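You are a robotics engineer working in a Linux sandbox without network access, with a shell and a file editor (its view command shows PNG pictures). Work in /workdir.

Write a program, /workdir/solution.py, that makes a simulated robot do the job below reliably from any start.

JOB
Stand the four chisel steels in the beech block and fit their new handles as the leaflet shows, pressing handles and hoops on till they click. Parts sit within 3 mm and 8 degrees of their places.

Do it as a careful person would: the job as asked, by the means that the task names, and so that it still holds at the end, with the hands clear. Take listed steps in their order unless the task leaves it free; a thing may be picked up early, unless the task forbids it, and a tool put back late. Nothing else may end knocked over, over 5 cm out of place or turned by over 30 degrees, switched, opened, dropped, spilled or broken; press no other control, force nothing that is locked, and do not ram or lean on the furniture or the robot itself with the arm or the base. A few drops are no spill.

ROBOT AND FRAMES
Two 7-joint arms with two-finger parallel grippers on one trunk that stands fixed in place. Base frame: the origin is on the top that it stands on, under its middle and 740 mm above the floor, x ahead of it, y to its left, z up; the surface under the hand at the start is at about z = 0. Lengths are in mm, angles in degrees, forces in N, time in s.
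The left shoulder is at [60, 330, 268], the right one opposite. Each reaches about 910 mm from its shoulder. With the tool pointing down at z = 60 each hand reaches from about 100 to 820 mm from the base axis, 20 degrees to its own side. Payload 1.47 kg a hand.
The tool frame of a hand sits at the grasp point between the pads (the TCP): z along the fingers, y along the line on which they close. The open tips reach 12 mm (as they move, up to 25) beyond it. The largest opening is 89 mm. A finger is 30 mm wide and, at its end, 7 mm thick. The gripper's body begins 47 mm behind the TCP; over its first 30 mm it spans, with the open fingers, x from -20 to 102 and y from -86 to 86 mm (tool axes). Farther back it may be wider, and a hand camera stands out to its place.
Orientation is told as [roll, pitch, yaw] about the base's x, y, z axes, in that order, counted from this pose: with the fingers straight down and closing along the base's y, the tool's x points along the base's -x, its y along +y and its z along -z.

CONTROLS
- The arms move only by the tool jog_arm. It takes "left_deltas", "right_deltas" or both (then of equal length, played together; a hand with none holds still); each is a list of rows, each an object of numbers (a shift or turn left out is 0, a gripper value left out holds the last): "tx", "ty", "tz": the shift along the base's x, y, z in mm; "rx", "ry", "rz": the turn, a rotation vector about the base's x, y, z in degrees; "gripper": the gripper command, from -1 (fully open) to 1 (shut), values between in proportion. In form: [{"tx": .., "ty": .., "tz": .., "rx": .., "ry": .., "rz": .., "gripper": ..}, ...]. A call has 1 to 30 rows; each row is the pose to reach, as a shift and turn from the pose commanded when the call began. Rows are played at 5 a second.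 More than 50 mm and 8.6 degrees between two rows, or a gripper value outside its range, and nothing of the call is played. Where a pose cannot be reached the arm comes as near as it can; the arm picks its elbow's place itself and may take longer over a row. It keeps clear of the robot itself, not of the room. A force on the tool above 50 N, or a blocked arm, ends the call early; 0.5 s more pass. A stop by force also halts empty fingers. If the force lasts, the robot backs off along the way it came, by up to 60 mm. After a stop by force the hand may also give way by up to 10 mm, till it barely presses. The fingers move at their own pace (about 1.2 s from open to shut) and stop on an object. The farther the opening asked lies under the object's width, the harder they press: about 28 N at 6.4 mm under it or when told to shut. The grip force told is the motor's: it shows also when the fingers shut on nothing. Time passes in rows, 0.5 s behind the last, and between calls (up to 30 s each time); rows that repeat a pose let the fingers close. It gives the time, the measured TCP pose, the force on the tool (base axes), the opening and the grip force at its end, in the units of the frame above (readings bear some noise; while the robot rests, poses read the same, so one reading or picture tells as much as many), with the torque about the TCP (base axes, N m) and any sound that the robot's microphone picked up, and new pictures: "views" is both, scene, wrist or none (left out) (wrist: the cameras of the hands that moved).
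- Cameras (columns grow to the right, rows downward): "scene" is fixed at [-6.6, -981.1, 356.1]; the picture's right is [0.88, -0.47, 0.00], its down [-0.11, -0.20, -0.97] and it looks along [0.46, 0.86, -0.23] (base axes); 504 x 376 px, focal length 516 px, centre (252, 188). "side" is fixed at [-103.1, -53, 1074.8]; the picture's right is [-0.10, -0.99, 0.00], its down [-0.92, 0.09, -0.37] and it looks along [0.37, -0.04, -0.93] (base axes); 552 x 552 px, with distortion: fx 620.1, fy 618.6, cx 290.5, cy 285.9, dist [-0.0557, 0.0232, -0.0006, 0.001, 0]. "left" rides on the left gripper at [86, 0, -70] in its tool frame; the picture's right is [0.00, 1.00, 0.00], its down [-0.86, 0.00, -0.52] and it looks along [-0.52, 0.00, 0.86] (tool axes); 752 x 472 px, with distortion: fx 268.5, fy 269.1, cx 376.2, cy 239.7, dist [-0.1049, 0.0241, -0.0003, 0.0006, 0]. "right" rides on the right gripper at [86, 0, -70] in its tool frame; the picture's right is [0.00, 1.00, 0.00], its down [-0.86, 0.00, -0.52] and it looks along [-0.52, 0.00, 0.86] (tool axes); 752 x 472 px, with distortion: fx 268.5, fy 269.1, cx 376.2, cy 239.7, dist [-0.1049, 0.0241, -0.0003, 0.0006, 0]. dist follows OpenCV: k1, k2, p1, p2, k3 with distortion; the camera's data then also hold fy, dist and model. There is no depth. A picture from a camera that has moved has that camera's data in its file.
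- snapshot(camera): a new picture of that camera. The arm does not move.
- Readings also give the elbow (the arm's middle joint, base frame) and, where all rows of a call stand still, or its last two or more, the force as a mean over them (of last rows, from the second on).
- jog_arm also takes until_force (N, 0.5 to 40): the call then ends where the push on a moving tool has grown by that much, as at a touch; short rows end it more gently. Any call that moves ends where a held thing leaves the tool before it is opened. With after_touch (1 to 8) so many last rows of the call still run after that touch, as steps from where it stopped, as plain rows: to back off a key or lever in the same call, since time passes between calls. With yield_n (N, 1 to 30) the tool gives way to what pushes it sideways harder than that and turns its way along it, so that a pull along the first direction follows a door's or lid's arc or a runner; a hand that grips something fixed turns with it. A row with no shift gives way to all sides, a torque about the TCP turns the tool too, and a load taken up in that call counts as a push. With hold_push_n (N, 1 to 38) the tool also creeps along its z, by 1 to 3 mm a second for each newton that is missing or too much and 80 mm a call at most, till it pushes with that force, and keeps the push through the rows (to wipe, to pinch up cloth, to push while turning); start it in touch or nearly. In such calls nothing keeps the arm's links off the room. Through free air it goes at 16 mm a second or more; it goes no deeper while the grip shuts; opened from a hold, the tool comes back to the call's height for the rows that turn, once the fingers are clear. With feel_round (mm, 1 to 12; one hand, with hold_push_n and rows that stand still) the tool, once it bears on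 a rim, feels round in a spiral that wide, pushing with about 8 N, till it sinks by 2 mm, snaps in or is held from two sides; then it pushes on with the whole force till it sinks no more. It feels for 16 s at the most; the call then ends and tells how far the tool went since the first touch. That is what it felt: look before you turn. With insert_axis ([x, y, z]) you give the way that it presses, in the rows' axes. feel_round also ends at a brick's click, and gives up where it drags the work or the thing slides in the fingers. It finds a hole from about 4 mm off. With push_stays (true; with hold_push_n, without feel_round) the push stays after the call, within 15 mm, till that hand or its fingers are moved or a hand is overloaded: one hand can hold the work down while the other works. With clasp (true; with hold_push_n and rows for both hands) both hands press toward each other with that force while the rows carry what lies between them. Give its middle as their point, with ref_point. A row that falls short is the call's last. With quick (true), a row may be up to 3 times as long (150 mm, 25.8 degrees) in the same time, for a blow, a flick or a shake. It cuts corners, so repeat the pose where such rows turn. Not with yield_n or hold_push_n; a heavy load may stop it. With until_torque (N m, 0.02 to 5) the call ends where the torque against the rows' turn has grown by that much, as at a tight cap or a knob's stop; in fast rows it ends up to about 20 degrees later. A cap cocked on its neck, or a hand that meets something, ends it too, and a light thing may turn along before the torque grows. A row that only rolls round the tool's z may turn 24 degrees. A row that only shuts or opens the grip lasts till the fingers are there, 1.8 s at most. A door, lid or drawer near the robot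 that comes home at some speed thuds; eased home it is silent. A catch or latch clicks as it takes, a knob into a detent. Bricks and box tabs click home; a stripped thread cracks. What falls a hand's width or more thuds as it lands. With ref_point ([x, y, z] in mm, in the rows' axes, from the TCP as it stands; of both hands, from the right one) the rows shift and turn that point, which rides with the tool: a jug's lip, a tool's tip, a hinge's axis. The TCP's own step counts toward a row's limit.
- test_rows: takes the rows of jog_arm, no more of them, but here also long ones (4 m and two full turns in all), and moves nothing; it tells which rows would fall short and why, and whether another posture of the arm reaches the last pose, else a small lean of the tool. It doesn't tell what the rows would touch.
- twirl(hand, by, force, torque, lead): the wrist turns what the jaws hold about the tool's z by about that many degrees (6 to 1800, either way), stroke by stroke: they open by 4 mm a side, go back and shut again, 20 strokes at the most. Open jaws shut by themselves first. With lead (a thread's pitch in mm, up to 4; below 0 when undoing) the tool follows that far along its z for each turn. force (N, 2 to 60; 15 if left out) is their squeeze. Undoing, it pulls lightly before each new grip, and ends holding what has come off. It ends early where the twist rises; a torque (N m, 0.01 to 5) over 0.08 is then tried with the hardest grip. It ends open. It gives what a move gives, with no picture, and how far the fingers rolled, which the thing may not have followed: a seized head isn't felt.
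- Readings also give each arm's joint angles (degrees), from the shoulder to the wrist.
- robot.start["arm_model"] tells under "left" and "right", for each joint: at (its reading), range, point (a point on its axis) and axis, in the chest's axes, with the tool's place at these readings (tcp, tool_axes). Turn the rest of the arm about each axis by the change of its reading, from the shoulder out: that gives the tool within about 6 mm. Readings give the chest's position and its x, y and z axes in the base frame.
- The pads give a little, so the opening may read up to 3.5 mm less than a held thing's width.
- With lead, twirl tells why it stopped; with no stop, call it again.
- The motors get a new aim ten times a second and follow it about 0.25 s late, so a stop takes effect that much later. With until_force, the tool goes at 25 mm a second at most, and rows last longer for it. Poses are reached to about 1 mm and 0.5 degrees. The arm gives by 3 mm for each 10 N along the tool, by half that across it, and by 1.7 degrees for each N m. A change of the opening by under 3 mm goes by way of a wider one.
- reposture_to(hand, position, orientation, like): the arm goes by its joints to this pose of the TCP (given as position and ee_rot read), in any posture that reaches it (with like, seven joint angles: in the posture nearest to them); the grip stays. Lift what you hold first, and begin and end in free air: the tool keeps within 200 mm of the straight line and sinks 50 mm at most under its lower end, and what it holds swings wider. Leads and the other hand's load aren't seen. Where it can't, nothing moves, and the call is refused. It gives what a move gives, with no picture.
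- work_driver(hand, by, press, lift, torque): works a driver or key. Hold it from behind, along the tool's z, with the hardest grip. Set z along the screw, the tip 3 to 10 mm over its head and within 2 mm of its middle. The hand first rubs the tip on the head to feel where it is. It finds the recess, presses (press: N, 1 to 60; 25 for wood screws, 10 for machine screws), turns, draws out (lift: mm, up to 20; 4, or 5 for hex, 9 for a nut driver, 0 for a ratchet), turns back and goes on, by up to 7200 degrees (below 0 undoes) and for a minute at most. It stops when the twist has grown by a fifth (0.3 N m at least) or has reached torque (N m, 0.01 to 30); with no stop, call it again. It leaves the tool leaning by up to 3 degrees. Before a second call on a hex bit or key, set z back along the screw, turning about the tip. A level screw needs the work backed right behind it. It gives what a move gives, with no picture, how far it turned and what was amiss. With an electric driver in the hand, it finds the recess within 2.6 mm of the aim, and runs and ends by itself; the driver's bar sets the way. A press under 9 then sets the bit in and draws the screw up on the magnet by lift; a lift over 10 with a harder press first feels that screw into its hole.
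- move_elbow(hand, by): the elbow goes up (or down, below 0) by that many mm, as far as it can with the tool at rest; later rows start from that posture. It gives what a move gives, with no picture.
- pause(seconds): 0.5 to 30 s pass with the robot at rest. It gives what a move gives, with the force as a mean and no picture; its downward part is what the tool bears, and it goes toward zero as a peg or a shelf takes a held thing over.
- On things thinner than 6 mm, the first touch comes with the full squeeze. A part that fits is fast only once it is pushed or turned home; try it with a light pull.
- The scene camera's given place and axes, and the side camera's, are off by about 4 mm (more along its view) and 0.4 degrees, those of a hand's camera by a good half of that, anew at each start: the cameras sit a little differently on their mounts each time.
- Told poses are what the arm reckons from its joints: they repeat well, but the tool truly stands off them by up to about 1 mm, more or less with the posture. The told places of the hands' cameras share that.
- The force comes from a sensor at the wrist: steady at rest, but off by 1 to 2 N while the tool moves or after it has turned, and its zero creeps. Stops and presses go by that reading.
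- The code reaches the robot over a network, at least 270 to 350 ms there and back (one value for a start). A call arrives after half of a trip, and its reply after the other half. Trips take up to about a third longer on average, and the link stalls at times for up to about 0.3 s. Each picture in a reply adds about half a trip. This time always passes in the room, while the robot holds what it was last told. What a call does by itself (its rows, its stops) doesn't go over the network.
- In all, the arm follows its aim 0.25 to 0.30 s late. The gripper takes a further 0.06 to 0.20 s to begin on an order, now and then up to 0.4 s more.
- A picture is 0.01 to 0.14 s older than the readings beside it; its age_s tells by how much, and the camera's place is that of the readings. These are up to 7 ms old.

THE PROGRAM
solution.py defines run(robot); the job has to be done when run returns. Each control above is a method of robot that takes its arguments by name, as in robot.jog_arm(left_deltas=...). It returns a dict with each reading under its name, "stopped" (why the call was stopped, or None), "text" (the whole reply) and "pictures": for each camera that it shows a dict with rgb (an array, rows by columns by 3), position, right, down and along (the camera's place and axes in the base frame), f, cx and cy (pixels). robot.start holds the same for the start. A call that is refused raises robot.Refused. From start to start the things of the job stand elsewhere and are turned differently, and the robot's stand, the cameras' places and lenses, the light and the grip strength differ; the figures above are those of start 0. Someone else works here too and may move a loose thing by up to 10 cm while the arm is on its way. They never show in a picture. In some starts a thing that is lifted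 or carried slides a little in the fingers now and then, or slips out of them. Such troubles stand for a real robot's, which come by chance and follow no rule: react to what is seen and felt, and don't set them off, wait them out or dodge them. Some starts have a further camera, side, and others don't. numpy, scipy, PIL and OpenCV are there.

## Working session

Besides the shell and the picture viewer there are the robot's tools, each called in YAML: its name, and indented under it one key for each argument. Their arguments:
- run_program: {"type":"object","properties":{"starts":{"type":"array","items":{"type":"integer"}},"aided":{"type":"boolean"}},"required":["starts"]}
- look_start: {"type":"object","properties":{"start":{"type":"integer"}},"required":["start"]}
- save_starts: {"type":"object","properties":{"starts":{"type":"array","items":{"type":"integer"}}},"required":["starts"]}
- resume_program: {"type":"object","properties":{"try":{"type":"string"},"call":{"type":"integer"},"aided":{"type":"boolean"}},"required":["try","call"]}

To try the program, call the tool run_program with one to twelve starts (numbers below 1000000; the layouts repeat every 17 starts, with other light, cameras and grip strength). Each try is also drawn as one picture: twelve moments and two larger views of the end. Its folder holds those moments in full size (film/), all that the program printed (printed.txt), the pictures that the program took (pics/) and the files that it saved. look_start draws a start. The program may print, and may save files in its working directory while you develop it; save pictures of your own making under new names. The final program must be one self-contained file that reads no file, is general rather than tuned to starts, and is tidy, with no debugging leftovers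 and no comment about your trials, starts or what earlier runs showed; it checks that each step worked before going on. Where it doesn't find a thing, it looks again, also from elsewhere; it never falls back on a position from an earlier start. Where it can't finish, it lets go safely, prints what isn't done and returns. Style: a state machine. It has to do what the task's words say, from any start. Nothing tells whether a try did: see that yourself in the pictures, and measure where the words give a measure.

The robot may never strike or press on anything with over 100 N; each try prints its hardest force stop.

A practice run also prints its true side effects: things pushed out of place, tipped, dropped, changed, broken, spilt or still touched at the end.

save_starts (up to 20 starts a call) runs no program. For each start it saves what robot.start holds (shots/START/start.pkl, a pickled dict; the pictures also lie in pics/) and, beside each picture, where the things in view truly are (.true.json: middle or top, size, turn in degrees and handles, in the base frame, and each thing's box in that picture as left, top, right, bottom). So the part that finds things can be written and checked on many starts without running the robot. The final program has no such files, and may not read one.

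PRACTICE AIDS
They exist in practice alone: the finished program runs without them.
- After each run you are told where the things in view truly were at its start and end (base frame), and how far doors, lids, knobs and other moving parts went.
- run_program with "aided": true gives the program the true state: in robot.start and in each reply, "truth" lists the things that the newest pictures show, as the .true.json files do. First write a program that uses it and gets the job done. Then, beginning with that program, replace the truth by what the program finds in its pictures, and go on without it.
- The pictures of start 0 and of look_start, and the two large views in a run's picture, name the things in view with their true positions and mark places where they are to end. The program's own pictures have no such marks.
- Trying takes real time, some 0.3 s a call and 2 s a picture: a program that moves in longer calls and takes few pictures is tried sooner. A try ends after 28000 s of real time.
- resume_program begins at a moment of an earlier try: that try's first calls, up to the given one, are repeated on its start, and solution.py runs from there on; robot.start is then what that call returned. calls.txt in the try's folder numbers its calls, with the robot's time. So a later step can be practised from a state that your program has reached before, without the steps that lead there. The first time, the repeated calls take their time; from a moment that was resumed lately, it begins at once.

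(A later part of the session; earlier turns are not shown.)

```bash
cd /workdir; cat src/e_arm.py src/g_mover.py
```

```text
# ---------------------------------------------------------------- arms

class Setback(Exception):
    """A step did not go as planned."""


class OutOfReach(Setback):
    """An arm can't go where it was meant to."""


# Balls round the hand (centre in the tool's frame, radius), with the room that the robot keeps from itself.
HAND_BALLS = np.array([(0, 0, -247, 62), (0, 0, -185, 76), (0, 0, -125, 64), (0, 0, -85, 61), (75, 0, -80, 36),
                       (0, 35, -55, 37), (0, -35, -55, 37), (0, 20, -5, 30), (0, -20, -5, 30)], float)


def distance_to_rod(points, foot, head):
    share = np.clip((points - foot) @ (head - foot) / length(head - foot) ** 2, 0, 1)
    return length(points - foot - share[..., None] * (head - foot))


def ball(radius):
    """Points on the lower half of a sphere."""
    rings = [rotated(turn(z=spaced(0, 360, 45)[:-1]) @ turn(y=polar), UP) for polar in (90, 135)]
    return radius * np.vstack(rings + [-UP])


@functools.cache
def hand_points(width):
    """Points (tool frame) on the pads, on the knuckles and on the body of the hand."""
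    boxes = finger_boxes(width)
    pads = np.vstack([box_points(*spans, 5) for spans in boxes[:2]])
    knuckles = np.vstack([box_points(*spans, 11) for spans in boxes[2:]])
    body = np.vstack([box_points((-21, 38), (-58, 58), (-77, -47), 15),
                      box_points((-38, 40), (-55, 55), (-150, -77), 16),
                      box_points((38, 104), (-24, 24), (-105, -55), 14),
                      box_points((38, 80), (-15, 15), (-150, -105), 16)])
    return np.vstack([pads, pads * (1, -1, 1)]), np.vstack([knuckles, knuckles * (1, -1, 1)]), body


class Arm:
    """One arm: its latest readings, its kinematics and how its camera truly sits."""

    def __init__(self, name, start):
        self.name, self.side = name, 1 if name == "left" else -1
        model = start["arm_model"][name]
        chest = shift(*start["chest position"])
        chest[:3, :3] = np.transpose(start["chest axes"])
        self.pivots = placed(chest, np.array(model["point"]))
        self.axes = rotated(chest, np.array(model["axis"]))
        self.axes /= length(self.axes)[:, None]
        self.twists = np.zeros((7, 4, 4))
        self.twists[:, :3, :3] = np.cross(np.eye(3), self.axes[:, None])
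        self.twists[:, :3, 3] = np.cross(self.pivots, self.axes)
        self.modelled_at = np.array(model["at"])
        self.limits = np.array(model["range"]).T + [[3], [-3]]
        self.limits[0, 3] = 42
        self.shoulder = self.pivots[0]
        self.mount = np.eye(4)
        self.load = np.zeros((0, 3))
        self.shunned = []
        self.read(start)
        self.modelled_tool = self.tool
        self.column = (self.shoulder * (1, 1, 0), self.shoulder, 60)
        self.obstacles = [self.column]
        self.parked = self.tools_at(np.array([[62.0 * self.side, 500, 400, 0, 0, 110 * self.side]]))[0]
        self.parked_joints = self.postures(self.parked[None])[0][0]

    def parked_rods(self):
        """Its column and its upper arm when it is parked, each as foot, head and radius."""
        _, (pivots,), (axes,) = self.forward(self.parked_joints[None])
        return [self.column] + [(self.shoulder + aside * axes[1], pivots[2], 50) for aside in (-72, 72)]

    def read(self, reply):
        self.tool = shift(*reply[self.name + "_position"])
        self.tool[:3, :3] = Rotation.from_euler("xyz", reply[self.name + "_ee_rot"], degrees=True).as_matrix()
        self.tool = self.tool @ POINTING_DOWN
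        self.joints = np.array(reply[self.name + "_joint angles"])
        self.width = reply[self.name + "_gripper_width"]

    def forward(self, joints):
        """Tool poses, joint pivots and joint axes for rows of joint angles."""
        angles = np.radians(joints - self.modelled_at)[..., None, None]
        links = np.eye(4) + np.sin(angles) * self.twists + (1 - np.cos(angles)) * (self.twists @ self.twists)
        for k in range(1, 7):
            links[:, k] = links[:, k - 1] @ links[:, k]
        pivots = placed(links, self.pivots[:, None])[:, :, 0]
        return links[:, 6] @ self.modelled_tool, pivots, rotated(links, self.axes[:, None])[:, :, 0]

    def polar(self, tools, last_joint=0.0):
        """Bearing and distance from the shoulder, height, lean (2) and spin of tool poses."""
        offset = origin(tools) - self.shoulder
        bearing = heading(offset)
        local = turn(z=-bearing) @ tools @ POINTING_DOWN
        swing = np.cross(UP, local[..., :3, 2])
        swing *= (lean(local) / np.maximum(length(swing), 1e-9))[..., None]
        spin = heading((turn(-swing[..., 0], -swing[..., 1]) @ local)[..., :3, 0])
        natural = self.side * (last_joint + 180)
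        return np.stack([bearing, length(offset[..., :2]), origin(tools)[..., 2],
                         swing[..., 0], swing[..., 1], natural + wrapped(spin - natural)], -1)

    def tools_at(self, polar):
        bearing, distance, height, swing_x, swing_y, spin = polar.T
        return (shift(*self.shoulder[:2]) @ turn(z=bearing) @ shift(distance, 0, height)
                @ turn(swing_x, swing_y) @ turn(z=spin) @ POINTING_DOWN)

    def postures(self, tools, last_joint=0.0):
        """Joint angles for tool poses, and their strain: 0 when easy, infinite when out of reach."""
        polar = self.polar(tools, last_joint)
        joints = np.tile([0.0, -20, 0, 120, 0, 70, 0], (len(tools), 1))
        joints[:, 0], joints[:, 6] = -self.side * polar[:, 0], self.side * polar[:, 5] - 180
        mobility = np.array([1, 1, 0.3, 1, 1, 1, 1])
        free = np.ones(joints.shape)
        for _ in range(22):
            reached, pivots, axes = self.forward(joints)
            error = np.c_[(origin(tools) - origin(reached)) / 300,
                          np.radians(rotation_vector(tools @ inverse(reached)))]
            jacobian = np.concatenate([np.cross(axes, origin(reached)[:, None] - pivots) / 300, axes], 2)
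            weighted = jacobian * (mobility * free)[..., None]
            pull = np.linalg.solve(np.swapaxes(jacobian, 1, 2) @ weighted + 2e-3 * np.eye(6), error[..., None])
            step = np.degrees(weighted @ pull)[..., 0]
            wanted = joints + step / np.maximum(1, np.abs(step).max(1, keepdims=True) / 25)
            joints = np.clip(wanted, *self.limits)
            free = np.where(wanted == joints, 1, 0.01)
        margin = np.minimum(joints - self.limits[0], self.limits[1] - joints)
        strain = (np.maximum(0, 1 - margin / 22) ** 2).sum(1) * 3 + (joints[:, 2] / 70) ** 2
        strain += 2 * np.maximum(0, 1 - np.abs(joints[:, 5]) / 25)
        room = self.room(tools, pivots[:, 5], axes[:, 5])
        strain += 9 * np.maximum(0, 1 - room / 28) ** 2
        return joints, np.where((length(error) < 0.01) & (room > 0), strain, np.inf)

    def room(self, tools, wrists, wrist_axes):
        """How far the hand and the wrist keep from the arm's own column and from the other, parked arm."""
        centres = np.concatenate([placed(tools, HAND_BALLS[:, :3]),
                                  wrists[:, None] + wrist_axes[:, None] * [[-30], [30]]], 1)
        radii = np.r_[HAND_BALLS[:, 3], 58, 58]
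        return np.min([distance_to_rod(centres, foot, head) - radii - radius
                       for foot, head, radius in self.obstacles], axis=(0, 2))

    def reluctance(self, tools):
        """A cost for tool poses that are like some which have led to trouble."""
        cost = np.zeros(len(tools))
        for pose in self.shunned:
            near = length((origin(tools) - origin(pose))[:, :2]) < 45
            cost += 14 * near * np.maximum(0, 1 - length(rotation_vector(tools @ inverse(pose))) / 50)
        return cost

    def link_points(self, joints):
        """Points under the forearm and the wrist."""
        tools, pivots, axes = self.forward(joints)
        elbow, wrist, back = pivots[:, 3], pivots[:, 5], -tools[:, :3, 2]
        centres = [elbow + t * (wrist - elbow) for t in (0.25, 0.45, 0.65, 0.85)]
        centres += [wrist + 30 * axes[:, 5], wrist - 30 * axes[:, 5]]
        centres += [origin(tools) + distance * back for distance in (185, 247)]
        return (np.stack(centres, 1)[:, :, None] + ball(52)).reshape(len(joints), -1, 3)



# ---------------------------------------------------------------- moving

CARRYING_HEIGHT, TRAVEL_HEIGHT, TRAVEL_MARGIN = 150, 205, 18


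def upper_hull(heights):
    """The lowest concave curve that passes over evenly spaced heights."""
    heights = heights.copy()
    for first in range(len(heights) - 2):
        slope = ((heights[first + 1:] - heights[first]) / np.arange(1, len(heights) - first)).max()
        heights[first + 1] = heights[first] + slope
    return heights


def between(first, second, step=45.0, angle=8.0):
    """Poses along the straight way from one pose (left out) to another."""
    offset, vector = origin(second) - origin(first), rotation_vector(second @ inverse(first))
    count = max(1, int(np.ceil(max(length(offset) / step, length(vector) / angle))))
    share = np.arange(1, count + 1)[:, None] / count
    return shift(*(share * offset + origin(first)).T) @ turn(*(share * vector).T) @ shift(*-origin(first)) @ first


class Mover:
    """Drives the robot and keeps the arms' readings up to date."""

    def __init__(self, robot):
        self.robot = robot
        self.arms = [Arm(name, robot.start) for name in ("left", "right")]
        for arm, other in itertools.permutations(self.arms):
            arm.obstacles += other.parked_rods()
        self.clicks = 0

    def call(self, control, **arguments):
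        try:
            reply = getattr(self.robot, control)(**arguments)
        except self.robot.Refused as refusal:
            raise Setback(f"{control} was refused: {refusal}") from refusal
        for arm in self.arms:
            arm.read(reply)
        self.clicks += "snap" in reply["text"]
        return reply

    @staticmethod
    def rows(start, poses, opening=None):
        turns = rotation_vector(poses @ inverse(start))
        for before, vector in zip(turns, turns[1:]):
            if length(vector - before) > 180:
                vector *= 1 - 360 / length(vector)
        steps = np.c_[origin(poses) - origin(start), turns]
        grip = {} if opening is None else {"gripper": float(np.clip(1 - opening / 44.5, -1, 1))}
        return [dict(zip(("tx", "ty", "tz", "rx", "ry", "rz"), step), **grip) for step in steps.tolist()]

    def jog(self, arm, poses, opening=None, **options):
        """One call along a few poses; gives the reply, also where it ended early."""
        return self.call("jog_arm", **{arm.name + "_deltas": self.rows(arm.tool, poses, opening)}, **options)

    def rehearse(self, arm, poses):
        """Make sure, without moving, that an arm can follow some poses; else the last one is shunned."""
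        some = poses[np.unique(np.linspace(len(poses) - 1, 0, 30).astype(int))]
        try:
            verdict = self.robot.test_rows(**{arm.name + "_deltas": self.rows(arm.tool, some)})["text"]
        except self.robot.Refused as refusal:
            verdict = f"it would fall short: {refusal}"
        if "fall short" in verdict:
            arm.shunned.append(poses[-1])
            raise OutOfReach(f"the {arm.name} arm can't get there")

    def follow(self, arm, poses, opening=None, look=False):
        """Go through free air along any number of poses; with look, gives a view from the last."""
        poses = np.concatenate([poses, poses[[-1, -1]]])
        for first in range(0, len(poses), 30):
            batch = poses[first:first + 30]
            reply = self.jog(arm, batch, opening, views="wrist" if look and first + 30 >= len(poses) else "none")
            if reply["stopped"]:
                raise Setback(f"the {arm.name} arm was stopped: {reply['stopped']}")
            miss = inverse(batch[-1]) @ arm.tool
            if "out of reach" in reply["text"] and (length(origin(miss)) > 4 or length(rotation_vector(miss)) > 2):
                arm.shunned.append(poses[-1])
                raise OutOfReach(f"the {arm.name} arm fell short of its goal")
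        return View(reply["pictures"][arm.name], arm) if look else None

    def slide(self, arm, goal, opening=None, look=False, step=30.0):
        return self.follow(arm, between(arm.tool, goal, step), opening, look)

    def grip(self, arm, opening):
        reply = self.jog(arm, np.array([arm.tool] * 3), opening, views="none")
        if reply["stopped"]:
            raise Setback(f"the {arm.name} fingers were stopped: {reply['stopped']}")

    def press(self, arm, goal, force):
        """Go slowly to a pose, or until the push has grown by a force; gives the way that is left."""
        poses = between(arm.tool, goal, max(2.5, length(origin(goal) - origin(arm.tool)) / 27))
        self.jog(arm, np.concatenate([poses, poses[-1:]]), until_force=force, views="none")
        return length(origin(goal) - origin(arm.tool))

    def route(self, arm, goal, relief):
        """Poses that lead up, over what is in the way, and down to the goal."""
        start, end = arm.polar(arm.tool[None], arm.joints[6])[0], arm.polar(goal[None])[0]
        share = np.linspace(0, 1, 41)
        hand = np.vstack([points[::3] for points in hand_points(89)] + [arm.load[::9]])
        far = length(origin(goal) - origin(arm.tool)) > 150
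        lowest = far * (CARRYING_HEIGHT if len(arm.load) else TRAVEL_HEIGHT)
        for bulge in (0, 40, -40, 90, -90, 160):
            polar = start + share[:, None] * (end - start)
            polar[:, 1] += bulge * np.sin(np.pi * share)
            needed = polar[:, 2] + relief.overlap(placed(arm.tools_at(polar), hand), TRAVEL_MARGIN) + 14
            polar[:, 2] = upper_hull(np.maximum(polar[:, 2], np.maximum(needed, lowest)))
            tools = arm.tools_at(polar)
            joints, strain = arm.postures(tools[4:-4:2], arm.joints[6] * (1 - share[4:-4:2]))
            if np.isfinite(strain).all() and (relief.overlap(arm.link_points(joints), 12) < -9).all():
                steps = np.maximum(length(np.diff(origin(tools), axis=0)) / 44,
                                   length(rotation_vector(tools[1:] @ inverse(tools[:-1]))) / 7.5)
                spent = np.r_[0, np.cumsum(steps + 1e-6)]
                stops = spaced(0, spent[-1], 1)[1:]
                across = arm.tools_at(np.stack([np.interp(stops, spent, column) for column in polar.T], 1))
                up = [between(arm.tool, tools[0]), tools[:1]] if polar[0, 2] > start[2] + 1 else []
                down = [tools[-1:], between(tools[-1], goal, 30)] if polar[-1, 2] > end[2] + 1 else []
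                return np.concatenate(up + [across] + down)
        arm.shunned.append(goal)
        raise OutOfReach(f"no way found for the {arm.name} arm")

    def travel(self, arm, goal, relief, opening=None, look=False):
        """Bring one arm to a pose, with the other one out of the way."""
        for other in self.arms:
            if other is not arm:
                self.park(other, relief)
        way = self.route(arm, goal, relief)
        self.rehearse(arm, way)
        view = self.follow(arm, way, opening, look)
        self.lift_elbow(arm)
        return view

    def lift_elbow(self, arm):
        """Bring a sagging elbow up to where the planner reckons with it."""
        planned, strain = arm.postures(arm.tool[None], arm.joints[6])
        elbows = arm.forward(np.array([planned[0], arm.joints]))[1][:, 3, 2]
        if np.isfinite(strain[0]) and elbows[0] - elbows[1] > 12:
            self.call("move_elbow", hand=arm.name, by=float(elbows[0] - elbows[1]))

    def park(self, arm, relief):
        """Bring an arm to its side, in the posture that leaves the other one most room."""
        if length(origin(arm.parked) - origin(arm.tool)) > 20:
            self.follow(arm, self.route(arm, arm.parked, relief))
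            angles = Rotation.from_matrix((arm.parked @ POINTING_DOWN)[:3, :3]).as_euler("xyz", degrees=True)
            self.call("reposture_to", hand=arm.name, position=origin(arm.parked).tolist(),
                      orientation=angles.tolist(), like=arm.parked_joints.tolist())
```

```bash
cd /workdir; cat src/f_bench.py
```

```text
# ---------------------------------------------------------------- the bench

class Relief:
    """Height map of what stands on the bench."""

    CELL, CORNER, SIZE = 2.0, np.array([-200.0, -900.0]), (500, 900)

    def __init__(self, points, ground=None):
        self.heights = np.zeros(self.SIZE, np.float32) if ground is None else ground.heights.copy()
        np.maximum.at(self.heights, self.cells(points), points[:, 2].astype(np.float32))
        self._widened = {0: self.heights}

    def cells(self, points):
        index = np.round((points[..., :2] - self.CORNER) / self.CELL).astype(int)
        return np.clip(index[..., 0], 0, self.SIZE[0] - 1), np.clip(index[..., 1], 0, self.SIZE[1] - 1)

    def height(self, points, margin=0):
        """The greatest height within a margin round each point."""
        if margin not in self._widened:
            size = 2 * round(margin / self.CELL) + 1
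            disc = cv2.getStructuringElement(cv2.MORPH_ELLIPSE, (size, size))
            self._widened[margin] = cv2.dilate(self.heights, disc if size > 3 else None)
        return self._widened[margin][self.cells(points)]

    def overlap(self, points, margin):
        """How far each set of points reaches below the tops of things within a margin; below 0 when clear."""
        return (self.height(points, margin) - points[..., 2]).max(-1, initial=-np.inf)

    def room(self, points, height):
        """How far each point is from anything that stands taller than a height."""
        open_ground = (self.heights <= height).astype(np.uint8)
        return self.CELL * cv2.distanceTransform(open_ground, cv2.DIST_L2, 5)[self.cells(points)]

    def hides(self, points, eye):
        sight = eye - points
        sight /= length(sight)[..., None]
        probes = points[..., None, :] + np.geomspace(4, 200, 26)[:, None] * sight[..., None, :]
        return ((self.height(probes) > probes[..., 2] + 3) & (probes[..., 2] < eye[..., None, 2])).any(-1)


def slab(xs, ys, height):
    points = np.stack(np.meshgrid(spaced(*xs, 1.4), spaced(*ys, 1.4), [height]), -1)
    return points.reshape(-1, 3)


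def post(x, y, radius, height):
    points = slab((-radius, radius), (-radius, radius), height)
    return points[length(points[:, :2]) <= radius + 0.1] + (x, y, 0)


def robot_and_room():
    """The mast, the arms' feet and the back wall."""
    return np.vstack([post(0, 0, 52, 60), slab((-100, 80), (-31, 31), 110), slab((-100, 20), (-20, 20), 300),
                      slab((-150, -10), (-40, 40), 700), slab((725, 800), (-900, 900), 700)]
                     + [post(60, y, *size) for y in (330, -330) for size in ((67, 14), (50, 200))])


def leaflet(ys):
    """The leaning leaflet, from the middle of the board."""
    points = slab((205, 400), ys, 0.0)
    points[:, 2] = np.minimum(8 + 1.65 * (points[:, 0] - 205), 265)
    return points


def board_fittings():
    """The board with its racks and pegs."""
    return np.vstack([slab((-120, 180), (-390, 390), BOARD_TOP), leaflet((-215, 235)),
                      slab((41, 69), (205, 345), RACK_TOP), slab((121, 149), (205, 345), RACK_TOP)]
                     + [post(x, y, 3, 22) for x, y in grid((-80, -18), (230, 300))]
                     + [post(x, y, 9.5, 18) for x, y in grid((-80, -18), (-230, -300))]
                     + [post(x, y, 3, 48) for x, y in grid((52, 132), (-240, -320))])


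def block_top():
    return np.vstack([slab((-48, 48), (-158, 158), 18), slab((-32, 32), (-148, 148), BLOCK_TOP)])


def unknown_bench():
    """What may stand anywhere on the bench before it has been seen."""
    return np.vstack([slab((100, 725), (-620, 620), 170), leaflet((-420, 420)) + (270, 0, 0),
                      slab((600, 725), (-420, 420), 265)])


LIKELY, SURE, SHANK_ALLOWANCE = 0.38, 0.52, 0.05

# Brightness, red over green and green over blue of ash, boxwood, stained wood and walnut,
# which the leaflet puts on the steels from the narrowest to the broadest.
TINT = np.array([[1 / 6, 1, 0], [1 / 6, -1, 1], [1 / 6, 0, -1]])
WOODS = np.array([[2.36, 0.13, 0.26], [2.19, 0.37, 0.46], [2.08, 0.58, 0.07], [2.03, 0.19, 0.12]])

TILE = 48


def tile_offsets(step):
    return grid(*[np.arange(0, TILE, step) - (TILE - step) / 2] * 2)


class Bench:
    """What is known of the block, the board, the loose parts and the chisels so far."""

    def __init__(self):
        self.room = Relief(robot_and_room())
        self.fixed = Relief(unknown_bench(), self.room)
        self.block = self.board = None
        self.parts, self.stacks = [], [[] for _ in SLOT_Y]

    def relief(self, without=(), extra=()):
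        points = [part.points for part in self.parts + list(extra) if part not in without]
        return Relief(np.vstack(points + [np.zeros((0, 3))]), self.fixed)

    def hazards(self):
        """The relief, with the missing parts wherever they could stand tall."""
        return self.relief(extra=self.homes())

    def loose(self):
        return [part for part in self.parts if not part.fitted]

    def missing(self):
        """How many parts of each kind have not been found."""
        wanted = collections.Counter({HANDLE: 4, FERRULE: 4, **dict.fromkeys(STEELS[::-1], 1), HOOP: 4})
        return wanted - collections.Counter(part.kind for part in self.parts)

    def floor(self, points):
        local = placed(inverse(self.board), points)
        return BOARD_TOP * (np.abs(local[..., :2] - (30, 0)) < (150, 390)).all(-1)

    def slot(self, size, height=BLOCK_TOP):
        return self.block @ shift(0, SLOT_Y[size], height)

    def wanted(self, size):
        """The kind of part that a chisel needs next; None when it is whole."""
        return (build(size) + [None])[len(self.stacks[size])]

    def seat(self, size):
        """Where a chisel's next part belongs, from what has last been seen of its slot or its steel."""
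        stack = self.stacks[size]
        return (stack[0].pose if stack else self.slot(size, SLOT_FOOT)) @ shift(z=self.wanted(size).seat)

    def occupant(self, size):
        """A loose part that rests on a chisel or over its slot, if there is one."""
        for part in self.loose():
            points = placed(inverse(self.slot(size)), part.points[::5])
            if ((length(points[:, :2]) < 18) & (points[:, 2] > 0)).any():
                return part
        return None

    def fasten(self, part, size):
        """Count a part as the next one of a chisel."""
        part.pose = aligned(part.pose, self.seat(size)) if self.stacks[size] else part.pose
        part.fitted, part.size = True, size
        self.stacks[size].append(part)

    def homes(self):
        """The missing parts as they would stand in the racks or on their seats."""
        if self.block is None:
            return []
        parts = [Part(kind, self.board @ shift(x, y, RACK_FOOT)) for kind, (x, y) in zip(STEELS, RACK_SLOTS)]
        parts += [Part(self.wanted(size), raised(self.seat(size), rise))
                  for rise in (0, 10) for size in range(4) if self.wanted(size)]
        return [part for part in parts if part.kind in self.missing()]

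    def settle(self, block, board):
        """Note where the block and the board are; the chisels go with the block."""
        for part in itertools.chain(*self.stacks):
            part.pose = block @ inverse(self.block) @ part.pose
        self.block, self.board = block, board
        self.fixed = Relief(np.vstack([placed(board, board_fittings()), placed(block, block_top())]), self.room)

    def find_block(self, views):
        """Find the block and the board, and calibrate the cameras on them; gives whether that worked."""
        offsets, best, block = tile_offsets(4), -1, None
        fields = {view: view.edge_field(3) for view in views}
        for x, y in grid(np.arange(200, 450, TILE), np.arange(-288, 289, TILE)):
            poses = shift(x, y) @ turn(z=spaced(-20, 20, 2.5))
            seeing = sorted(views, key=lambda view: -view.sees(placed(shift(x, y), grid([0], SLOT_Y, [70]))).sum())
            scores = sum(match(view, fields[view], BLOCK, poses, offsets) for view in seeing[:3])
            if scores.max() > best:
                best, (index, offset) = scores.max(), np.unravel_index(scores.argmax(), scores.shape)
                block = shift(*offsets[offset]) @ poses[index]
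        hidden = Relief(placed(block, block_top())).hides
        spread = [5, 5, 0.01, 0.001, 0.001, 2]
        block, score = refine(BLOCK, block, views, block, spread, hidden, 9)
        if score > LIKELY - 0.1:
            starts = [block] + [self.board] * (self.board is not None)
            self.settle(block, best_fit(BOARD, starts, views, block, spread, hidden, 9)[0])
            self.calibrate(views, [], 9)
        return score > LIKELY - 0.1

    def calibrate(self, views, parts, reach):
        """Fit the cameras' seats together with the block, the board and some parts that stand level."""
        block, board, *poses = calibrate(views, [BLOCK, BOARD] + [part.kind.shape for part in parts],
                                         [self.block, self.board] + [part.pose for part in parts],
                                         self.fixed.hides, reach)
        self.settle(block, board)
        for part, pose in zip(parts, poses):
            part.pose = pose

    def is_in_place(self, views):
        """False where the block or the board should show in the pictures and doesn't."""
        hidden = self.relief().hides
        for shape, pose in ((BLOCK, self.block), (BOARD, self.board)):
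            shown = sum(view.measure(shape, pose, 2, hidden)[-1].sum() for view in views)
            if shown > 400 and refine(shape, pose, views, pose, [1, 1, 0.3, 0.03, 0.03, 0.2], hidden, 3)[1] < LIKELY:
                return False
        return True

    def best_views(self, part, views, relief, count=4):
        points = part.points[::29]
        shown = np.array([np.mean(view.sees(points) & ~relief.hides(points, view.eye)) for view in views])
        worth = shown * (shown > 0.3) * np.array([view.scale(part.pose) for view in views]) ** 2
        return [views[index] for index in np.argsort(worth)[::-1][:count] if worth[index] > 0]

    def level_rest(self, kind, pose):
        """The level pose that a part is near, and axes and spreads for its errors there; None if it is far from level."""
        middle, tilt = Part(kind, pose).middle, lean(pose)
        along, floor = turn(z=heading(pose[:3, 2])) @ turn(y=tilt), self.fixed.height(middle)
        if kind.is_steel:
            foot = self.board[2, 3] + (RACK_FOOT if pose[2, 3] < (RACK_FOOT + SLOT_FOOT) / 2 else SLOT_FOOT)
            if tilt < 8 and abs(pose[2, 3] - foot) < 6:
                return raised(pose, foot - pose[2, 3]), np.eye(4), [3, 3, 0.1, 2, 2, 3]
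            if tilt > 45 and abs(pose[2, 1]) < 0.3:
                return shift(*origin(pose)) @ along @ turn(z=180 * (pose[2, 0] > 0)), along, [3, 3, 3, 3, 3, 0.5]
        elif min(tilt, 180 - tilt) < 12 and abs(middle[2] - kind.height / 2 - floor) < 5:
            pose = shift(*middle[:2], floor + kind.height / 2) @ turn(y=180 * (tilt > 90)) @ shift(z=-kind.height / 2)
            return pose, np.eye(4), [3, 3, 0.1, 0.01, 0.01, 0.01]
        return None

    def fit(self, part, views, relief, rivals=()):
        """Correct a loose part's pose from pictures, beginning with it and with any rival poses; gives its score."""
        kind, frame, fits = part.kind, shift(*part.middle), []
        for start in (part.pose, *rivals):
            spread = [4, 4, 4] + [12 if kind.is_ring else 8] * 3
            pose, score = refine(kind.shape, start, views, frame, spread, relief.hides)
            fits.append((score - 0.05, score, pose))
            if len(fits) == 1 and score < LIKELY - 0.15:
                break
            for pose, axes, spread in filter(None, (self.level_rest(kind, start), self.level_rest(kind, pose))):
                pose, score = refine(kind.shape, pose, views, frame @ axes, spread, relief.hides, 3)
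                fits.append((score + 0.02, score + 0.02, pose))
        _, part.score, part.pose = max(fits, key=lambda fit: fit[0])
        if kind.is_steel:
            shank = refine(Shape(SHANK), part.pose, views, part.pose, [0.2] * 6, relief.hides, 1)[1]
            part.score = min(part.score, shank + SHANK_ALLOWANCE)
        elif 1 < lean(part.pose) < 179:
            part.pose = shift(*origin(part.pose)) @ turn(z=heading(part.pose[:3, 2])) @ turn(y=lean(part.pose))
        return part.score

    def confirm(self, part, views):
        """Whether the pictures show a part about where it was; if so, its pose is brought up to date."""
        relief, seen = self.relief([part]), Part(part.kind, part.pose)
        views = self.best_views(part, views, relief)
        if views and self.fit(seen, views, relief) > LIKELY - 0.15 and length(seen.middle - part.middle) > 3:
            self.fit(seen, views, relief)
        if seen.score > LIKELY:
            part.pose, part.score = seen.pose, seen.score
        return seen.score > LIKELY

    def orient(self, part, views):
        """Add what close pictures tell of which way round a part is to what is known of that."""
        relief, rival = self.relief([part]), Part(part.kind, part.turned_over())
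        self.fit(rival, views, relief)
        part.conviction = part.conviction / 2 + part.merit(views, relief.hides) - rival.merit(views, relief.hides)
        if part.conviction < 0:
            part.pose = rival.pose if rival.score > LIKELY else part.turned_over()
            part.conviction *= -1

    def shows(self, part, views):
        """False where a part should show in the pictures and doesn't."""
        relief = self.relief([part])
        views = self.best_views(part, views, relief)
        spread = [1.5, 1.5, 1.5, 2, 2, 2]
        return not views or refine(part.kind.shape, part.pose, views, shift(*part.middle), spread,
                                   relief.hides, 3)[1] > LIKELY - 0.08

    def review(self, views, area, aloft):
        """Forget the loose parts of an area that are gone, and look there for all that are missing."""
        for part in self.loose():
            inside = ((area[:, 0] < part.middle[:2]) & (part.middle[:2] < area[:, 1])).all()
            doubtful = part.failures and part.score < SURE
            if inside and (doubtful or not self.shows(part, views) and not self.confirm(part, views)):
                self.parts.remove(part)
        if self.missing():
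            Search(self, views, area).run(aloft)
            self.sort_handles()

    def sort_handles(self):
        """Tell by their colours which chisel each loose handle belongs on."""
        handles = [part for part in self.parts if part.kind is HANDLE]

        def misfit(sizes):
            errors = np.array([part.colour for part in handles]) @ TINT - WOODS[list(sizes)]
            taken = any(part.fitted and part.size != size for part, size in zip(handles, sizes))
            return np.square(errors - errors.sum(0) / (len(handles) + 2)).sum() + 100 * taken

        if handles:
            for part, size in zip(handles, min(itertools.permutations(range(4), len(handles)), key=misfit)):
                part.size = size


def distinct(parts, distance, angle=180):
    """The parts by falling score, without those that lie near a better one and lean like it."""
    parts = sorted(parts, key=lambda part: -part.score)
    middles, leans = np.array([part.middle for part in parts]), np.array([lean(part.pose) for part in parts])
    kept = []
    for index, middle in enumerate(middles):
        if ((length(middles[kept] - middle) > distance) | (np.abs(leans[kept] - leans[index]) > angle)).all():
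            kept.append(index)
    return [parts[index] for index in kept]


class Search:
    """A search for the missing parts through some pictures of an area, tile by tile."""

    def __init__(self, bench, views, area):
        self.bench, self.views = bench, views
        self.axes = [np.arange(low, high + TILE, TILE) for low, high in area]
        self.tiles = grid(*self.axes)
        self.relief, self.fields = bench.relief(), {}

    def run(self, aloft):
        """Look in the racks and on the seats, then on the ground, and with aloft also on and against other things."""
        bench = self.bench
        for shape, pose in [(BLOCK, bench.block), (BOARD, bench.board)]:
            self.explain(shape, pose)
        for part in bench.parts:
            self.explain(part.kind.shape, part.pose)
        for part in bench.homes():
            home = part.middle
            if self.is_there(part, 1) and length(part.middle - home) < 9:
                self.add(part)
        self.read_edges()
        glances = [self.glance(tile, 8) for tile in self.tiles]
        edges, warmth = (self.smoothed([glance[item] for glance in glances], size) for item, size in ((2, 13), (3, 5)))
        for kind, count in bench.missing().items():
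            self.read_edges()
            cells = grid(range(16), range(16)).sum(1) % (1 if kind.is_ring else 2) == 0
            promising = cells & (edges > (0.11 if kind.is_steel else 0.2)) & kind.has_warmth(warmth)
            found = self.best_of([hit for tile, glance, spots in zip(self.tiles, glances, promising) if spots.any()
                                  for hit in self.scan(kind, self.rests(tile, kind.level, 0, BOARD_TOP), glance, spots)],
                                 count, [])
            if aloft and sum(part.score > SURE for part in found) < count:
                found = self.best_of([hit for tile in self.tiles for hit in self.scan_aloft(kind, tile, cells)],
                                     count, found)
            for part in distinct(found, 9):
                self.add(part)
        for view in self.views:
            view.unexplained[:] = 1

    def explain(self, shape, pose):
        for view in self.views:
            view.explain(shape, pose, self.bench.fixed.hides)

    def read_edges(self):
        self.relief = self.bench.relief()
        for view in self.views:
            self.fields[view] = view.edge_field(1.5)

    def add(self, part):
        if part.kind in self.bench.missing() and not any(part.meets(other) for other in self.bench.loose()):
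            self.bench.parts.append(part)
            self.explain(part.kind.shape, part.pose)

    def glance(self, tile, height):
        """The views that show a tile best at some height, their weights, and the edges and warmth they show there."""
        fixed = self.bench.fixed
        spots = np.c_[tile + tile_offsets(3), np.zeros(256)]
        spots[:, 2] = np.maximum(self.bench.floor(spots) + height, fixed.height(spots) + 8)
        weights = np.array([view.sees(spots) * (300 / length(spots - view.eye)) ** 4 for view in self.views])
        order = np.argsort(-weights.mean(1))[:6]
        weights = np.array([weights[index] * ~fixed.hides(spots, self.views[index].eye) for index in order])
        best = np.argsort(-weights.mean(1))[:4]
        views, weights = [self.views[index] for index in order[best]], weights[best]
        weights *= (spots[:, 2] < height + 45) / (weights.sum(0) + 0.1)
        edges, warmth = 0, 0
        for view, weight in zip(views, weights):
            pixels = view.project(spots)
            levels = LOG_LEVELS[sample(view.rgb, pixels)]
            edges += weight * length(sample(self.fields[view], pixels))
            warmth += weight * (levels[:, 0] - levels[:, 2])
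        return views, weights, edges, warmth

    def smoothed(self, values, size):
        """Values of the cells of all tiles, each averaged with its neighbours."""
        rows, columns = map(len, self.axes)
        image = np.reshape(values, (rows, columns, 16, 16)).swapaxes(1, 2).reshape(16 * rows, 16 * columns)
        return cv2.blur(image, (size, size)).reshape(rows, 16, columns, 16).swapaxes(1, 2).reshape(-1, 256)

    def rests(self, tile, attitudes, *floors):
        """Those attitudes, set on some floors, in which a part would be borne at both ends somewhere on a tile."""
        lifts = shift(*tile, floors)[:, None]
        poses, undersides = (lifts @ attitudes[0]).reshape(-1, 4, 4), placed(lifts, attitudes[1])
        points = undersides.reshape(len(poses), 1, -1, 3) + np.c_[tile_offsets(12), np.zeros(16)][:, None]
        touch = points[..., 2] < self.relief.height(points, 6) + 5
        buried = (points[..., 2] < self.relief.height(points) - 8).sum(-1) > 2
        return poses[(touch[..., :4].any(-1) & touch[..., -4:].any(-1) & ~buried).any(1)]

    def scan(self, kind, poses, glance, cells):
        """The best matches of a kind, at some poses, in some cells of a tile."""
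        offsets = tile_offsets(3)[cells]
        scores = np.zeros((len(poses), len(offsets)))
        for view, weight in zip(glance[0], glance[1][:, cells]):
            if weight.max() > 0.12 and len(poses):
                scores += weight * match(view, self.fields[view], kind.shape, poses, offsets)
        hits = []
        for group in (lean(poses) < 1, lean(poses) > 1):
            if group.any():
                alike = scores * group[:, None]
                hits += [Part(kind, shift(*offsets[cell]) @ poses[alike[:, cell].argmax()], alike[:, cell].max())
                         for cell in np.argsort(-alike.max(0))[:24]]
        return distinct(hits, 9, 30)

    def scan_aloft(self, kind, tile, cells):
        """The best matches of a kind on top of the block or a rack, or leaning on anything, in a tile."""
        poses = np.concatenate([self.rests(tile, kind.level, RACK_TOP, BLOCK_TOP),
                                self.rests(tile, kind.leaning, self.bench.floor(np.r_[tile, 0][None])[0])])
        return self.scan(kind, poses, self.glance(tile, 35), cells) if len(poses) else []

    def could_rest(self, part, slack):
        """Whether a part lies on something, neither in the air nor deep in the bench's fittings."""
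        points, fixed = part.points[::5], self.bench.fixed
        buried = np.mean(points[:, 2] < fixed.height(points) - slack) > 0.15
        return self.relief.overlap(points, 0) > -slack and not buried and part.middle[2] > fixed.height(part.middle) - slack

    def is_there(self, part, least_views):
        """Fit a part closely, and tell whether its outline and its colour are right."""
        seeing = self.bench.best_views(part, self.views, self.relief)
        rolls = [180, 45, -45, 135, -135] * (not part.upright)
        rivals = [part.pose @ turn(z=roll) for roll in rolls] if part.kind.is_steel else [part.turned_over()]
        if len(seeing) < least_views or self.bench.fit(part, seeing, self.relief, rivals) < LIKELY:
            return False
        part.read_colour(seeing, self.relief.hides)
        return part.kind.has_warmth(part.colour[0] - part.colour[2]) or part.kind.is_steel and part.upright

    def best_of(self, hits, count, found):
        """The parts found so far and those among the likeliest hits, until there are enough sure ones."""
        tries = 0
        for part in distinct(hits, 9, 30):
            sure = [other for other in found if other.score > SURE]
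            if tries == 44 or len(sure) >= count:
                break
            if self.could_rest(part, 8) and not any(part.meets(other) for other in self.bench.parts + sure):
                tries += 1
                if self.is_there(part, 2) and self.could_rest(part, 5):
                    found = distinct(found + [part], 9)
        return found
```

```bash
cd /workdir; cat src/h_plan.py
```

```text
# ---------------------------------------------------------------- planning

LOOKING_HEIGHT, TIP_CLEARANCE, EASY, AWKWARD = 178, 2.2, 8, 22
SPINS = np.arange(0, 360, 15)
CAMERA = np.array([[86.0, 0.0, -70.0]])

Move = collections.namedtuple("Move", "cost part arm pick grasp width opening goal fits")


def radius_by_height(points):
    """The outline that points sweep out round the z axis, as a function of height."""
    radii = np.zeros(1000)
    np.maximum.at(radii, np.round(points[:, 2]).astype(int) + 500, length(points[:, :2]))
    radii = np.maximum(radii, np.minimum(np.roll(radii, 1), np.roll(radii, -1)))
    return lambda heights: radii[np.round(heights).astype(int) + 500]


class Hold:
    """The ways to hold a part by one stretch of it: tool poses in its frame, before any roll about its axis."""

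    def __init__(self, kind, low, high, width, is_round):
        self.width, self.rolls = width, SPINS if is_round else (-8, 0, 8, 172, 180, 188)
        half, tip, step = (high - low) / 2, fingertip(width), 2.5 if kind is HANDLE else 1.25
        tilt, aside, depth = grid(SPINS, spaced(-12 - half, 12 + half, 2 * step), spaced(-half, half + 14, step)).T
        tools = shift(z=low + half) @ turn(y=tilt) @ POINTING_DOWN @ shift(aside, 0, depth - tip)
        x, _, z = np.moveaxis(placed(inverse(tools), spaced(low, high, 1)[:, None] * UP), -1, 0)
        inside = np.minimum(15 - np.abs(x), np.minimum(tip - z, z - tip + 36))
        borne = np.clip(inside / 4 + 0.5, 0, 1).mean(1) * 2 * half
        face = grid(spaced(-17, 17, 4), [width / 2], spaced(tip - 66, tip + 2, 4))

        def clear_of(points, slack):
            outline, faces = radius_by_height(points), (placed(some, face) for some in np.array_split(tools, 24))
            return np.concatenate([(length(some[..., :2]) + slack > outline(some[..., 2])).all(1) for some in faces])

        keep = (borne > (4.5 if kind.is_ring else 7)) & clear_of(kind.points, 0.7)
        below = [other.points + (other.seat - kind.seat) * UP for other in build(3) if other.seat < kind.seat]
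        self.tools, self.tilt = tools[keep], tilt[keep]
        self.suits_seat = clear_of(np.vstack(below + [0 * UP]), 0)[keep]
        self.cost = (2 * min(2 * half, 20) / borne[keep].clip(0, 20) - 2
                     + 0.1 * (8 - inside[keep].clip(0, 8).mean(1)) + (aside[keep] / 40) ** 2)
        self.lever = abs(low + half - 0.45 * kind.height)
        self.corners = grid((-15, 15), (-width / 2 - 8, width / 2 + 8), [tip])


@functools.cache
def holds_of(kind):
    return [Hold(kind, *stretch) for stretch in kind.holds]


def tilt_cost(tools):
    """What it costs to hold the tool off the vertical, and to close it along a slope."""
    tilt, slope = 180 - lean(tools), np.degrees(np.arcsin(np.abs(tools[..., 2, 1]).clip(0, 1)))
    return np.where((tilt < 68) & (slope < 22), (tilt / 45) ** 4 + tilt / 25 + (slope / 12) ** 2, np.inf)


def crowding(tools, width, opening, others, everything):
    """0 where the hand has room to spare round a part, more where it is tight, infinite where it would touch."""
    pads, knuckles, body = hand_points(round(opening))
    pads = np.vstack([pads, hand_points(round(width))[0][::2]])
    cost = np.zeros(len(tools))
    for points, relief, margin, above, wish in ((pads, others, 2, TIP_CLEARANCE, 6), (body, everything, 8, 7, 16),
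                                                (knuckles, others, 6, 5, 12)):
        free = np.isfinite(cost)
        points = placed(tools[free], points)
        tight = relief.overlap(points, wish) > 0
        cost[free] += np.where(relief.overlap(points, margin) < -above, tight, np.inf)
    return cost


def reach_cost(arm, tools, relief):
    """The strain of holding the tool at some poses and a hand's width over them."""
    joints, strain = arm.postures(np.concatenate([tools, raised(tools, 80)]))
    strain[relief.overlap(arm.link_points(joints), 12) > -9] = np.inf
    return strain.reshape(2, -1).max(0) + arm.reluctance(tools)


def clear_above(tools, relief, floor=0):
    """Tool poses, raised as far as it takes to keep the open hand well over the relief and over a height."""
    points = placed(tools, np.vstack([points[::3] for points in hand_points(89)]))
    rise = np.maximum(relief.overlap(points, 20) + 20, floor - points[..., 2].min(-1))
    return raised(tools, np.maximum(rise, 0))


class Planner:
    """Chooses viewpoints, grasps and places to set things down.

    in_hand: the move that is under way, when only another goal is looked for.
    """

    def __init__(self, bench, arms, in_hand=None):
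        self.bench, self.arms, self.in_hand = bench, arms, in_hand

    def nearest_arm(self, point):
        return min(self.arms, key=lambda arm: length(point - arm.shoulder))

    def viewpoint(self, points, arm, earlier, face=None):
        """A tool pose from which the arm's camera shows some points well, and from another side than before.

        It is well over the bench, unless it is for a close look at a face that looks some way.
        """
        relief, middle, is_close = self.bench.hazards(), points.mean(0), face is not None
        yaw, pitch, aside = grid(SPINS[::2], (-25, -12, 0, 12, 25), (-50, 0, 40)).T
        tools = shift(*middle) @ turn(z=yaw) @ turn(y=pitch) @ POINTING_DOWN @ shift(-aside, 0, 60 * is_close - 100)
        tools = clear_above(tools, relief, LOOKING_HEIGHT * (not is_close))
        eyes = placed(tools, CAMERA)
        around = self.bench.relief([part for part in self.bench.parts if length(part.points - middle).min() < 12])
        shown = ~around.hides(points[::len(points) // 30 + 1], eyes)
        x, _, z = (placed(inverse(tools), middle[None]) - CAMERA)[:, 0].T
        distances = length(eyes[:, 0] - middle)
        sights = (eyes[:, 0] - middle) / distances[:, None]
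        slant = sights @ face - 0.72 if is_close else sights[:, 2] - 0.85
        cost = (6 * (1 - shown.mean(1)) + distances / (20 if is_close else 60) + (slant / 0.13) ** 2
                + ((np.degrees(np.arctan2(-x, z)) - 28) / 25) ** 2
                + reach_cost(arm, tools, relief) + self.spin_cost(arm, tools, arm.tool[None]))
        for view in earlier:
            likeness = sights @ (view.eye - middle) / length(view.eye - middle)
            cost += (3 if is_close else 12) * np.maximum(0, likeness - 0.7)
        if not np.isfinite(cost.min()):
            raise Setback("no viewpoint is within reach")
        return tools[cost.argmin()]

    @staticmethod
    def spin_cost(arm, tools, before):
        return np.abs(arm.polar(tools)[:, 5] - arm.polar(before)[:, 5]) / 400

    def picks(self, part, attitude, fitting):
        """Grasps with room where a part is, that suit the attitude in which it is to be let go.

        Gives rows of (cost, tool pose, grasp, width, opening, how far the part has to fall in the end).
        """
        under = [other for other in self.bench.parts if other.fitted and length((other.middle - part.middle)[:2]) < 12]
        others = self.bench.relief([part] + under)
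        kind, everything, rows = part.kind, Relief(part.points, others), []
        foot = placed(attitude, kind.points)[:, 2].min()
        for hold in holds_of(kind):
            fall = np.maximum(0, foot + TIP_CLEARANCE + 0.1 - placed(attitude @ hold.tools, hold.corners)[..., 2].min(1))
            fall *= not fitting
            base = hold.cost + fall / 4 + tilt_cost(attitude @ hold.tools) + hold.lever * lean(part.pose) / 5000
            base[(fall > 13) | ~hold.suits_seat & bool(fitting or under)] = np.inf
            usable = np.flatnonzero(np.isfinite(base))
            for roll, spare in itertools.product(hold.rolls, (16, 9)):
                rolled = turn(z=roll) @ hold.tools[usable]
                tools = part.pose @ rolled
                cost = base[usable] + tilt_cost(tools) + (spare < 10) * 1.2
                cost += kind.is_steel * abs(np.sin(np.radians(roll)))
                cost[others.overlap(placed(tools, hold.corners), 0) > -TIP_CLEARANCE] = np.inf
                for tilt in np.unique(hold.tilt[usable][np.isfinite(cost)]):
                    group = np.flatnonzero(np.isfinite(cost) & (hold.tilt[usable] == tilt))
                    group = group[np.argsort(cost[group])]
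                    group = np.r_[group[:3], group[3::len(group) // 14 + 1]]
                    total = cost[group] + crowding(tools[group], hold.width, hold.width + spare, others, everything)
                    best = group[total.argmin()]
                    grasp = rolled[best] if kind.is_steel else hold.tools[usable[best]]
                    rows.append((total.min(), tools[best], grasp, hold.width, hold.width + spare, fall[usable[best]]))
        return sorted((row for row in rows if np.isfinite(row[0])), key=lambda row: row[0])

    def ways_to_hold(self, part, attitude, fitting, favourite):
        """Rows of (cost, arm, a row of picks), the best first; of a part in the hand, only the way it is held."""
        if self.in_hand:
            _, _, arm, _, grasp, width, opening, _, _ = self.in_hand
            lowest = placed(attitude @ grasp, hand_points(round(width))[0])[:, 2].min()
            fall = max(0, placed(attitude, part.kind.points)[:, 2].min() + TIP_CLEARANCE + 0.1 - lowest) * (not fitting)
            cost = tilt_cost(attitude @ grasp) + fall / 4
            return [(cost, arm, (cost, arm.tool, grasp, width, opening, fall))] * bool(cost < np.inf and fall < 13)
        picks, relief = self.picks(part, attitude, fitting), self.bench.relief([part])
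        costs, tools = (np.array([row[item] for row in picks]) for item in (0, 1))
        ways = [(cost, arm, row) for arm in self.arms if picks
                for cost, row in zip(costs + reach_cost(arm, tools, relief) + (arm is not favourite)
                                     + self.spin_cost(arm, tools, arm.tool[None]), picks) if np.isfinite(cost)]
        return sorted(ways, key=lambda way: way[0])

    def best_move(self, part, goals, goal_costs, favourite, stack=None):
        """The best way to bring a part to one of some goal poses that lean alike, or None.

        stack: the parts that it is fitted onto; None where it is only set down.
        """
        if not np.isfinite(goal_costs).any():
            return None
        fits = stack is not None
        others, beside = self.bench.relief([part]), self.bench.relief([part] + (stack or []))
        ways = self.ways_to_hold(part, goals[0], fits, favourite)
        standing = placed(goals[::len(SPINS)], part.kind.points).reshape(-1, 3)
        everything, best = Relief(standing, others) if lean(goals[0]) < 8 else others, None
        for cost, arm, (_, pick, grasp, width, opening, fall) in ways[:120]:
            if best and cost + goal_costs.min() > best.cost - 0.4:
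                break
            tools = raised(goals, fall) @ grasp
            total = goal_costs + crowding(tools, width, opening, beside, everything)
            free = np.argsort(total)[:min(48, np.isfinite(total).sum())]
            if len(free):
                total = (cost + total[free] + reach_cost(arm, tools[free], others)
                         + self.spin_cost(arm, tools[free], pick[None]))
                if total.min() < (best.cost if best else np.inf):
                    best = Move(total.min(), part, arm, pick, grasp, width, opening, goals[free[total.argmin()]], fits)
        return best

    def fitting(self, part, size, arm):
        """The best way to fit a part to a chisel; a steel is to show its bevel to the robot."""
        spins = np.array([0, 180]) if part.kind.is_steel else SPINS
        return self.best_move(part, self.bench.seat(size) @ turn(z=spins), spins * part.kind.is_steel / 10, arm,
                              self.bench.stacks[size])

    def free_spots(self, part, relief, shunned):
        """Level places on the board with room round them and away from some points, and what they cost."""
        spots = placed(self.bench.board, grid(np.arange(-95, 156, 10), np.arange(-360, 361, 10), [BOARD_TOP]))
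        near, tall = relief.room(spots, BOARD_TOP + 1), relief.room(spots, 40)
        costs = (np.maximum(0, 50 - near) / 10 + np.maximum(0, 100 - tall) / 40 + length(spots - part.middle) / 400
                 + 3 * (length(spots - part.middle) < 50))
        usable, chosen = (near > 28) & (length(spots[:, None] - shunned) > 150).all(1), []
        for index in np.argsort(costs):
            if usable[index] and len(chosen) < 14 and (length(spots[chosen] - spots[index]) > 40).all():
                chosen.append(index)
        return spots[chosen], costs[chosen]

    def parking(self, part, attitude, arm, shunned=np.zeros((0, 3))):
        """The best way to set a part down on a free spot; laid down, it must leave room for a slanting grasp."""
        relief, kind = self.bench.relief([part]), part.kind
        spots, costs = self.free_spots(part, relief, shunned)
        if not len(spots):
            return None
        attitude = attitude @ shift(z=-kind.height / 2)
        attitude = raised(attitude, -placed(attitude, kind.points)[:, 2].min())
        goals = (shift(*spots.T)[:, None] @ turn(z=SPINS) @ attitude).reshape(-1, 4, 4)
        points, costs = placed(goals, kind.points[::23]), np.repeat(costs, len(SPINS))
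        costs[(relief.overlap(points, 12) > 1) | (self.bench.floor(points) == 0).any(1)] = np.inf
        if lean(attitude) > 45:
            low, high, width, _ = kind.holds[0]
            tools = (shift(*placed(goals, (low + high) / 2 * UP[None])[:, 0, :2].T, BOARD_TOP + 34)
                     @ turn(z=heading(goals[:, :3, 2])) @ turn(y=45) @ POINTING_DOWN)
            costs += crowding(tools, width, width + 16, relief, relief)
            costs += np.min([reach_cost(each, tools, relief) for each in self.arms], axis=0)
        return self.best_move(part, goals, costs, arm)

    def direct(self, part, size, arm):
        """The best way to fit a part, or to set it down so that it can be fitted; its cost includes what follows."""
        kind, options = part.kind, []
        if part.upright or not kind.is_ring:
            options.append((self.fitting(part, size, arm), 0))
        if not (options and options[0][0] and options[0][0].cost < EASY):
            lying = turn(y=kind.lying)
            if kind.is_steel:
                options += [(self.parking(part, lying @ turn(z=face), arm), 9) for face in (0, 180)]
            else:
                options.append((self.parking(part, np.eye(4), arm), 4))
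                if lean(part.pose) > 60:
                    options += [(self.parking(part, side, arm), 9 + 9 * kind.is_ring) for side in (lying, inverse(lying))]
        return cheapest(move._replace(cost=move.cost + later) for move, later in options if move)

    def next_move(self, part, size, arm):
        """The best next move toward fitting a part; that may be to put a neighbour out of the way."""
        options = [self.direct(part, size, arm)]
        if not options[0] or options[0].cost > AWKWARD:
            gaps = {other: length(part.points[::5] - other.middle).min() for other in self.bench.loose()
                    if other is not part and not other.kind.is_steel}
            for other in sorted((other for other in gaps if gaps[other] < 120), key=gaps.get)[:3]:
                self.bench.parts.remove(other)
                freed = self.direct(part, size, arm)
                self.bench.parts.append(other)
                attitude = turn(y=other.kind.lying * (lean(other.pose) > 60))
                aside = (freed or not options[0]) and self.parking(other, attitude, arm, part.middle[None])
                if aside:
                    options.append(aside._replace(cost=aside.cost + 5 + (freed.cost if freed else 99 + gaps[other])))
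        return cheapest(options)

    def another_goal(self, size, may_fit):
        """The move under way with its goal chosen anew: its seat, a free spot, or else where the part came from."""
        move = self.in_hand
        part, kind = move.part, move.part.kind
        lying = turn(y=kind.lying)
        attitudes = [lying, lying @ turn(z=180)] if kind.is_steel else [np.eye(4), lying, inverse(lying)]
        return (may_fit and move.fits and self.fitting(part, size, move.arm)
                or cheapest(self.parking(part, attitude, move.arm) for attitude in attitudes)
                or move._replace(goal=part.pose, fits=False))


def cheapest(moves):
    return min(filter(None, moves), key=lambda move: move.cost, default=None)
```

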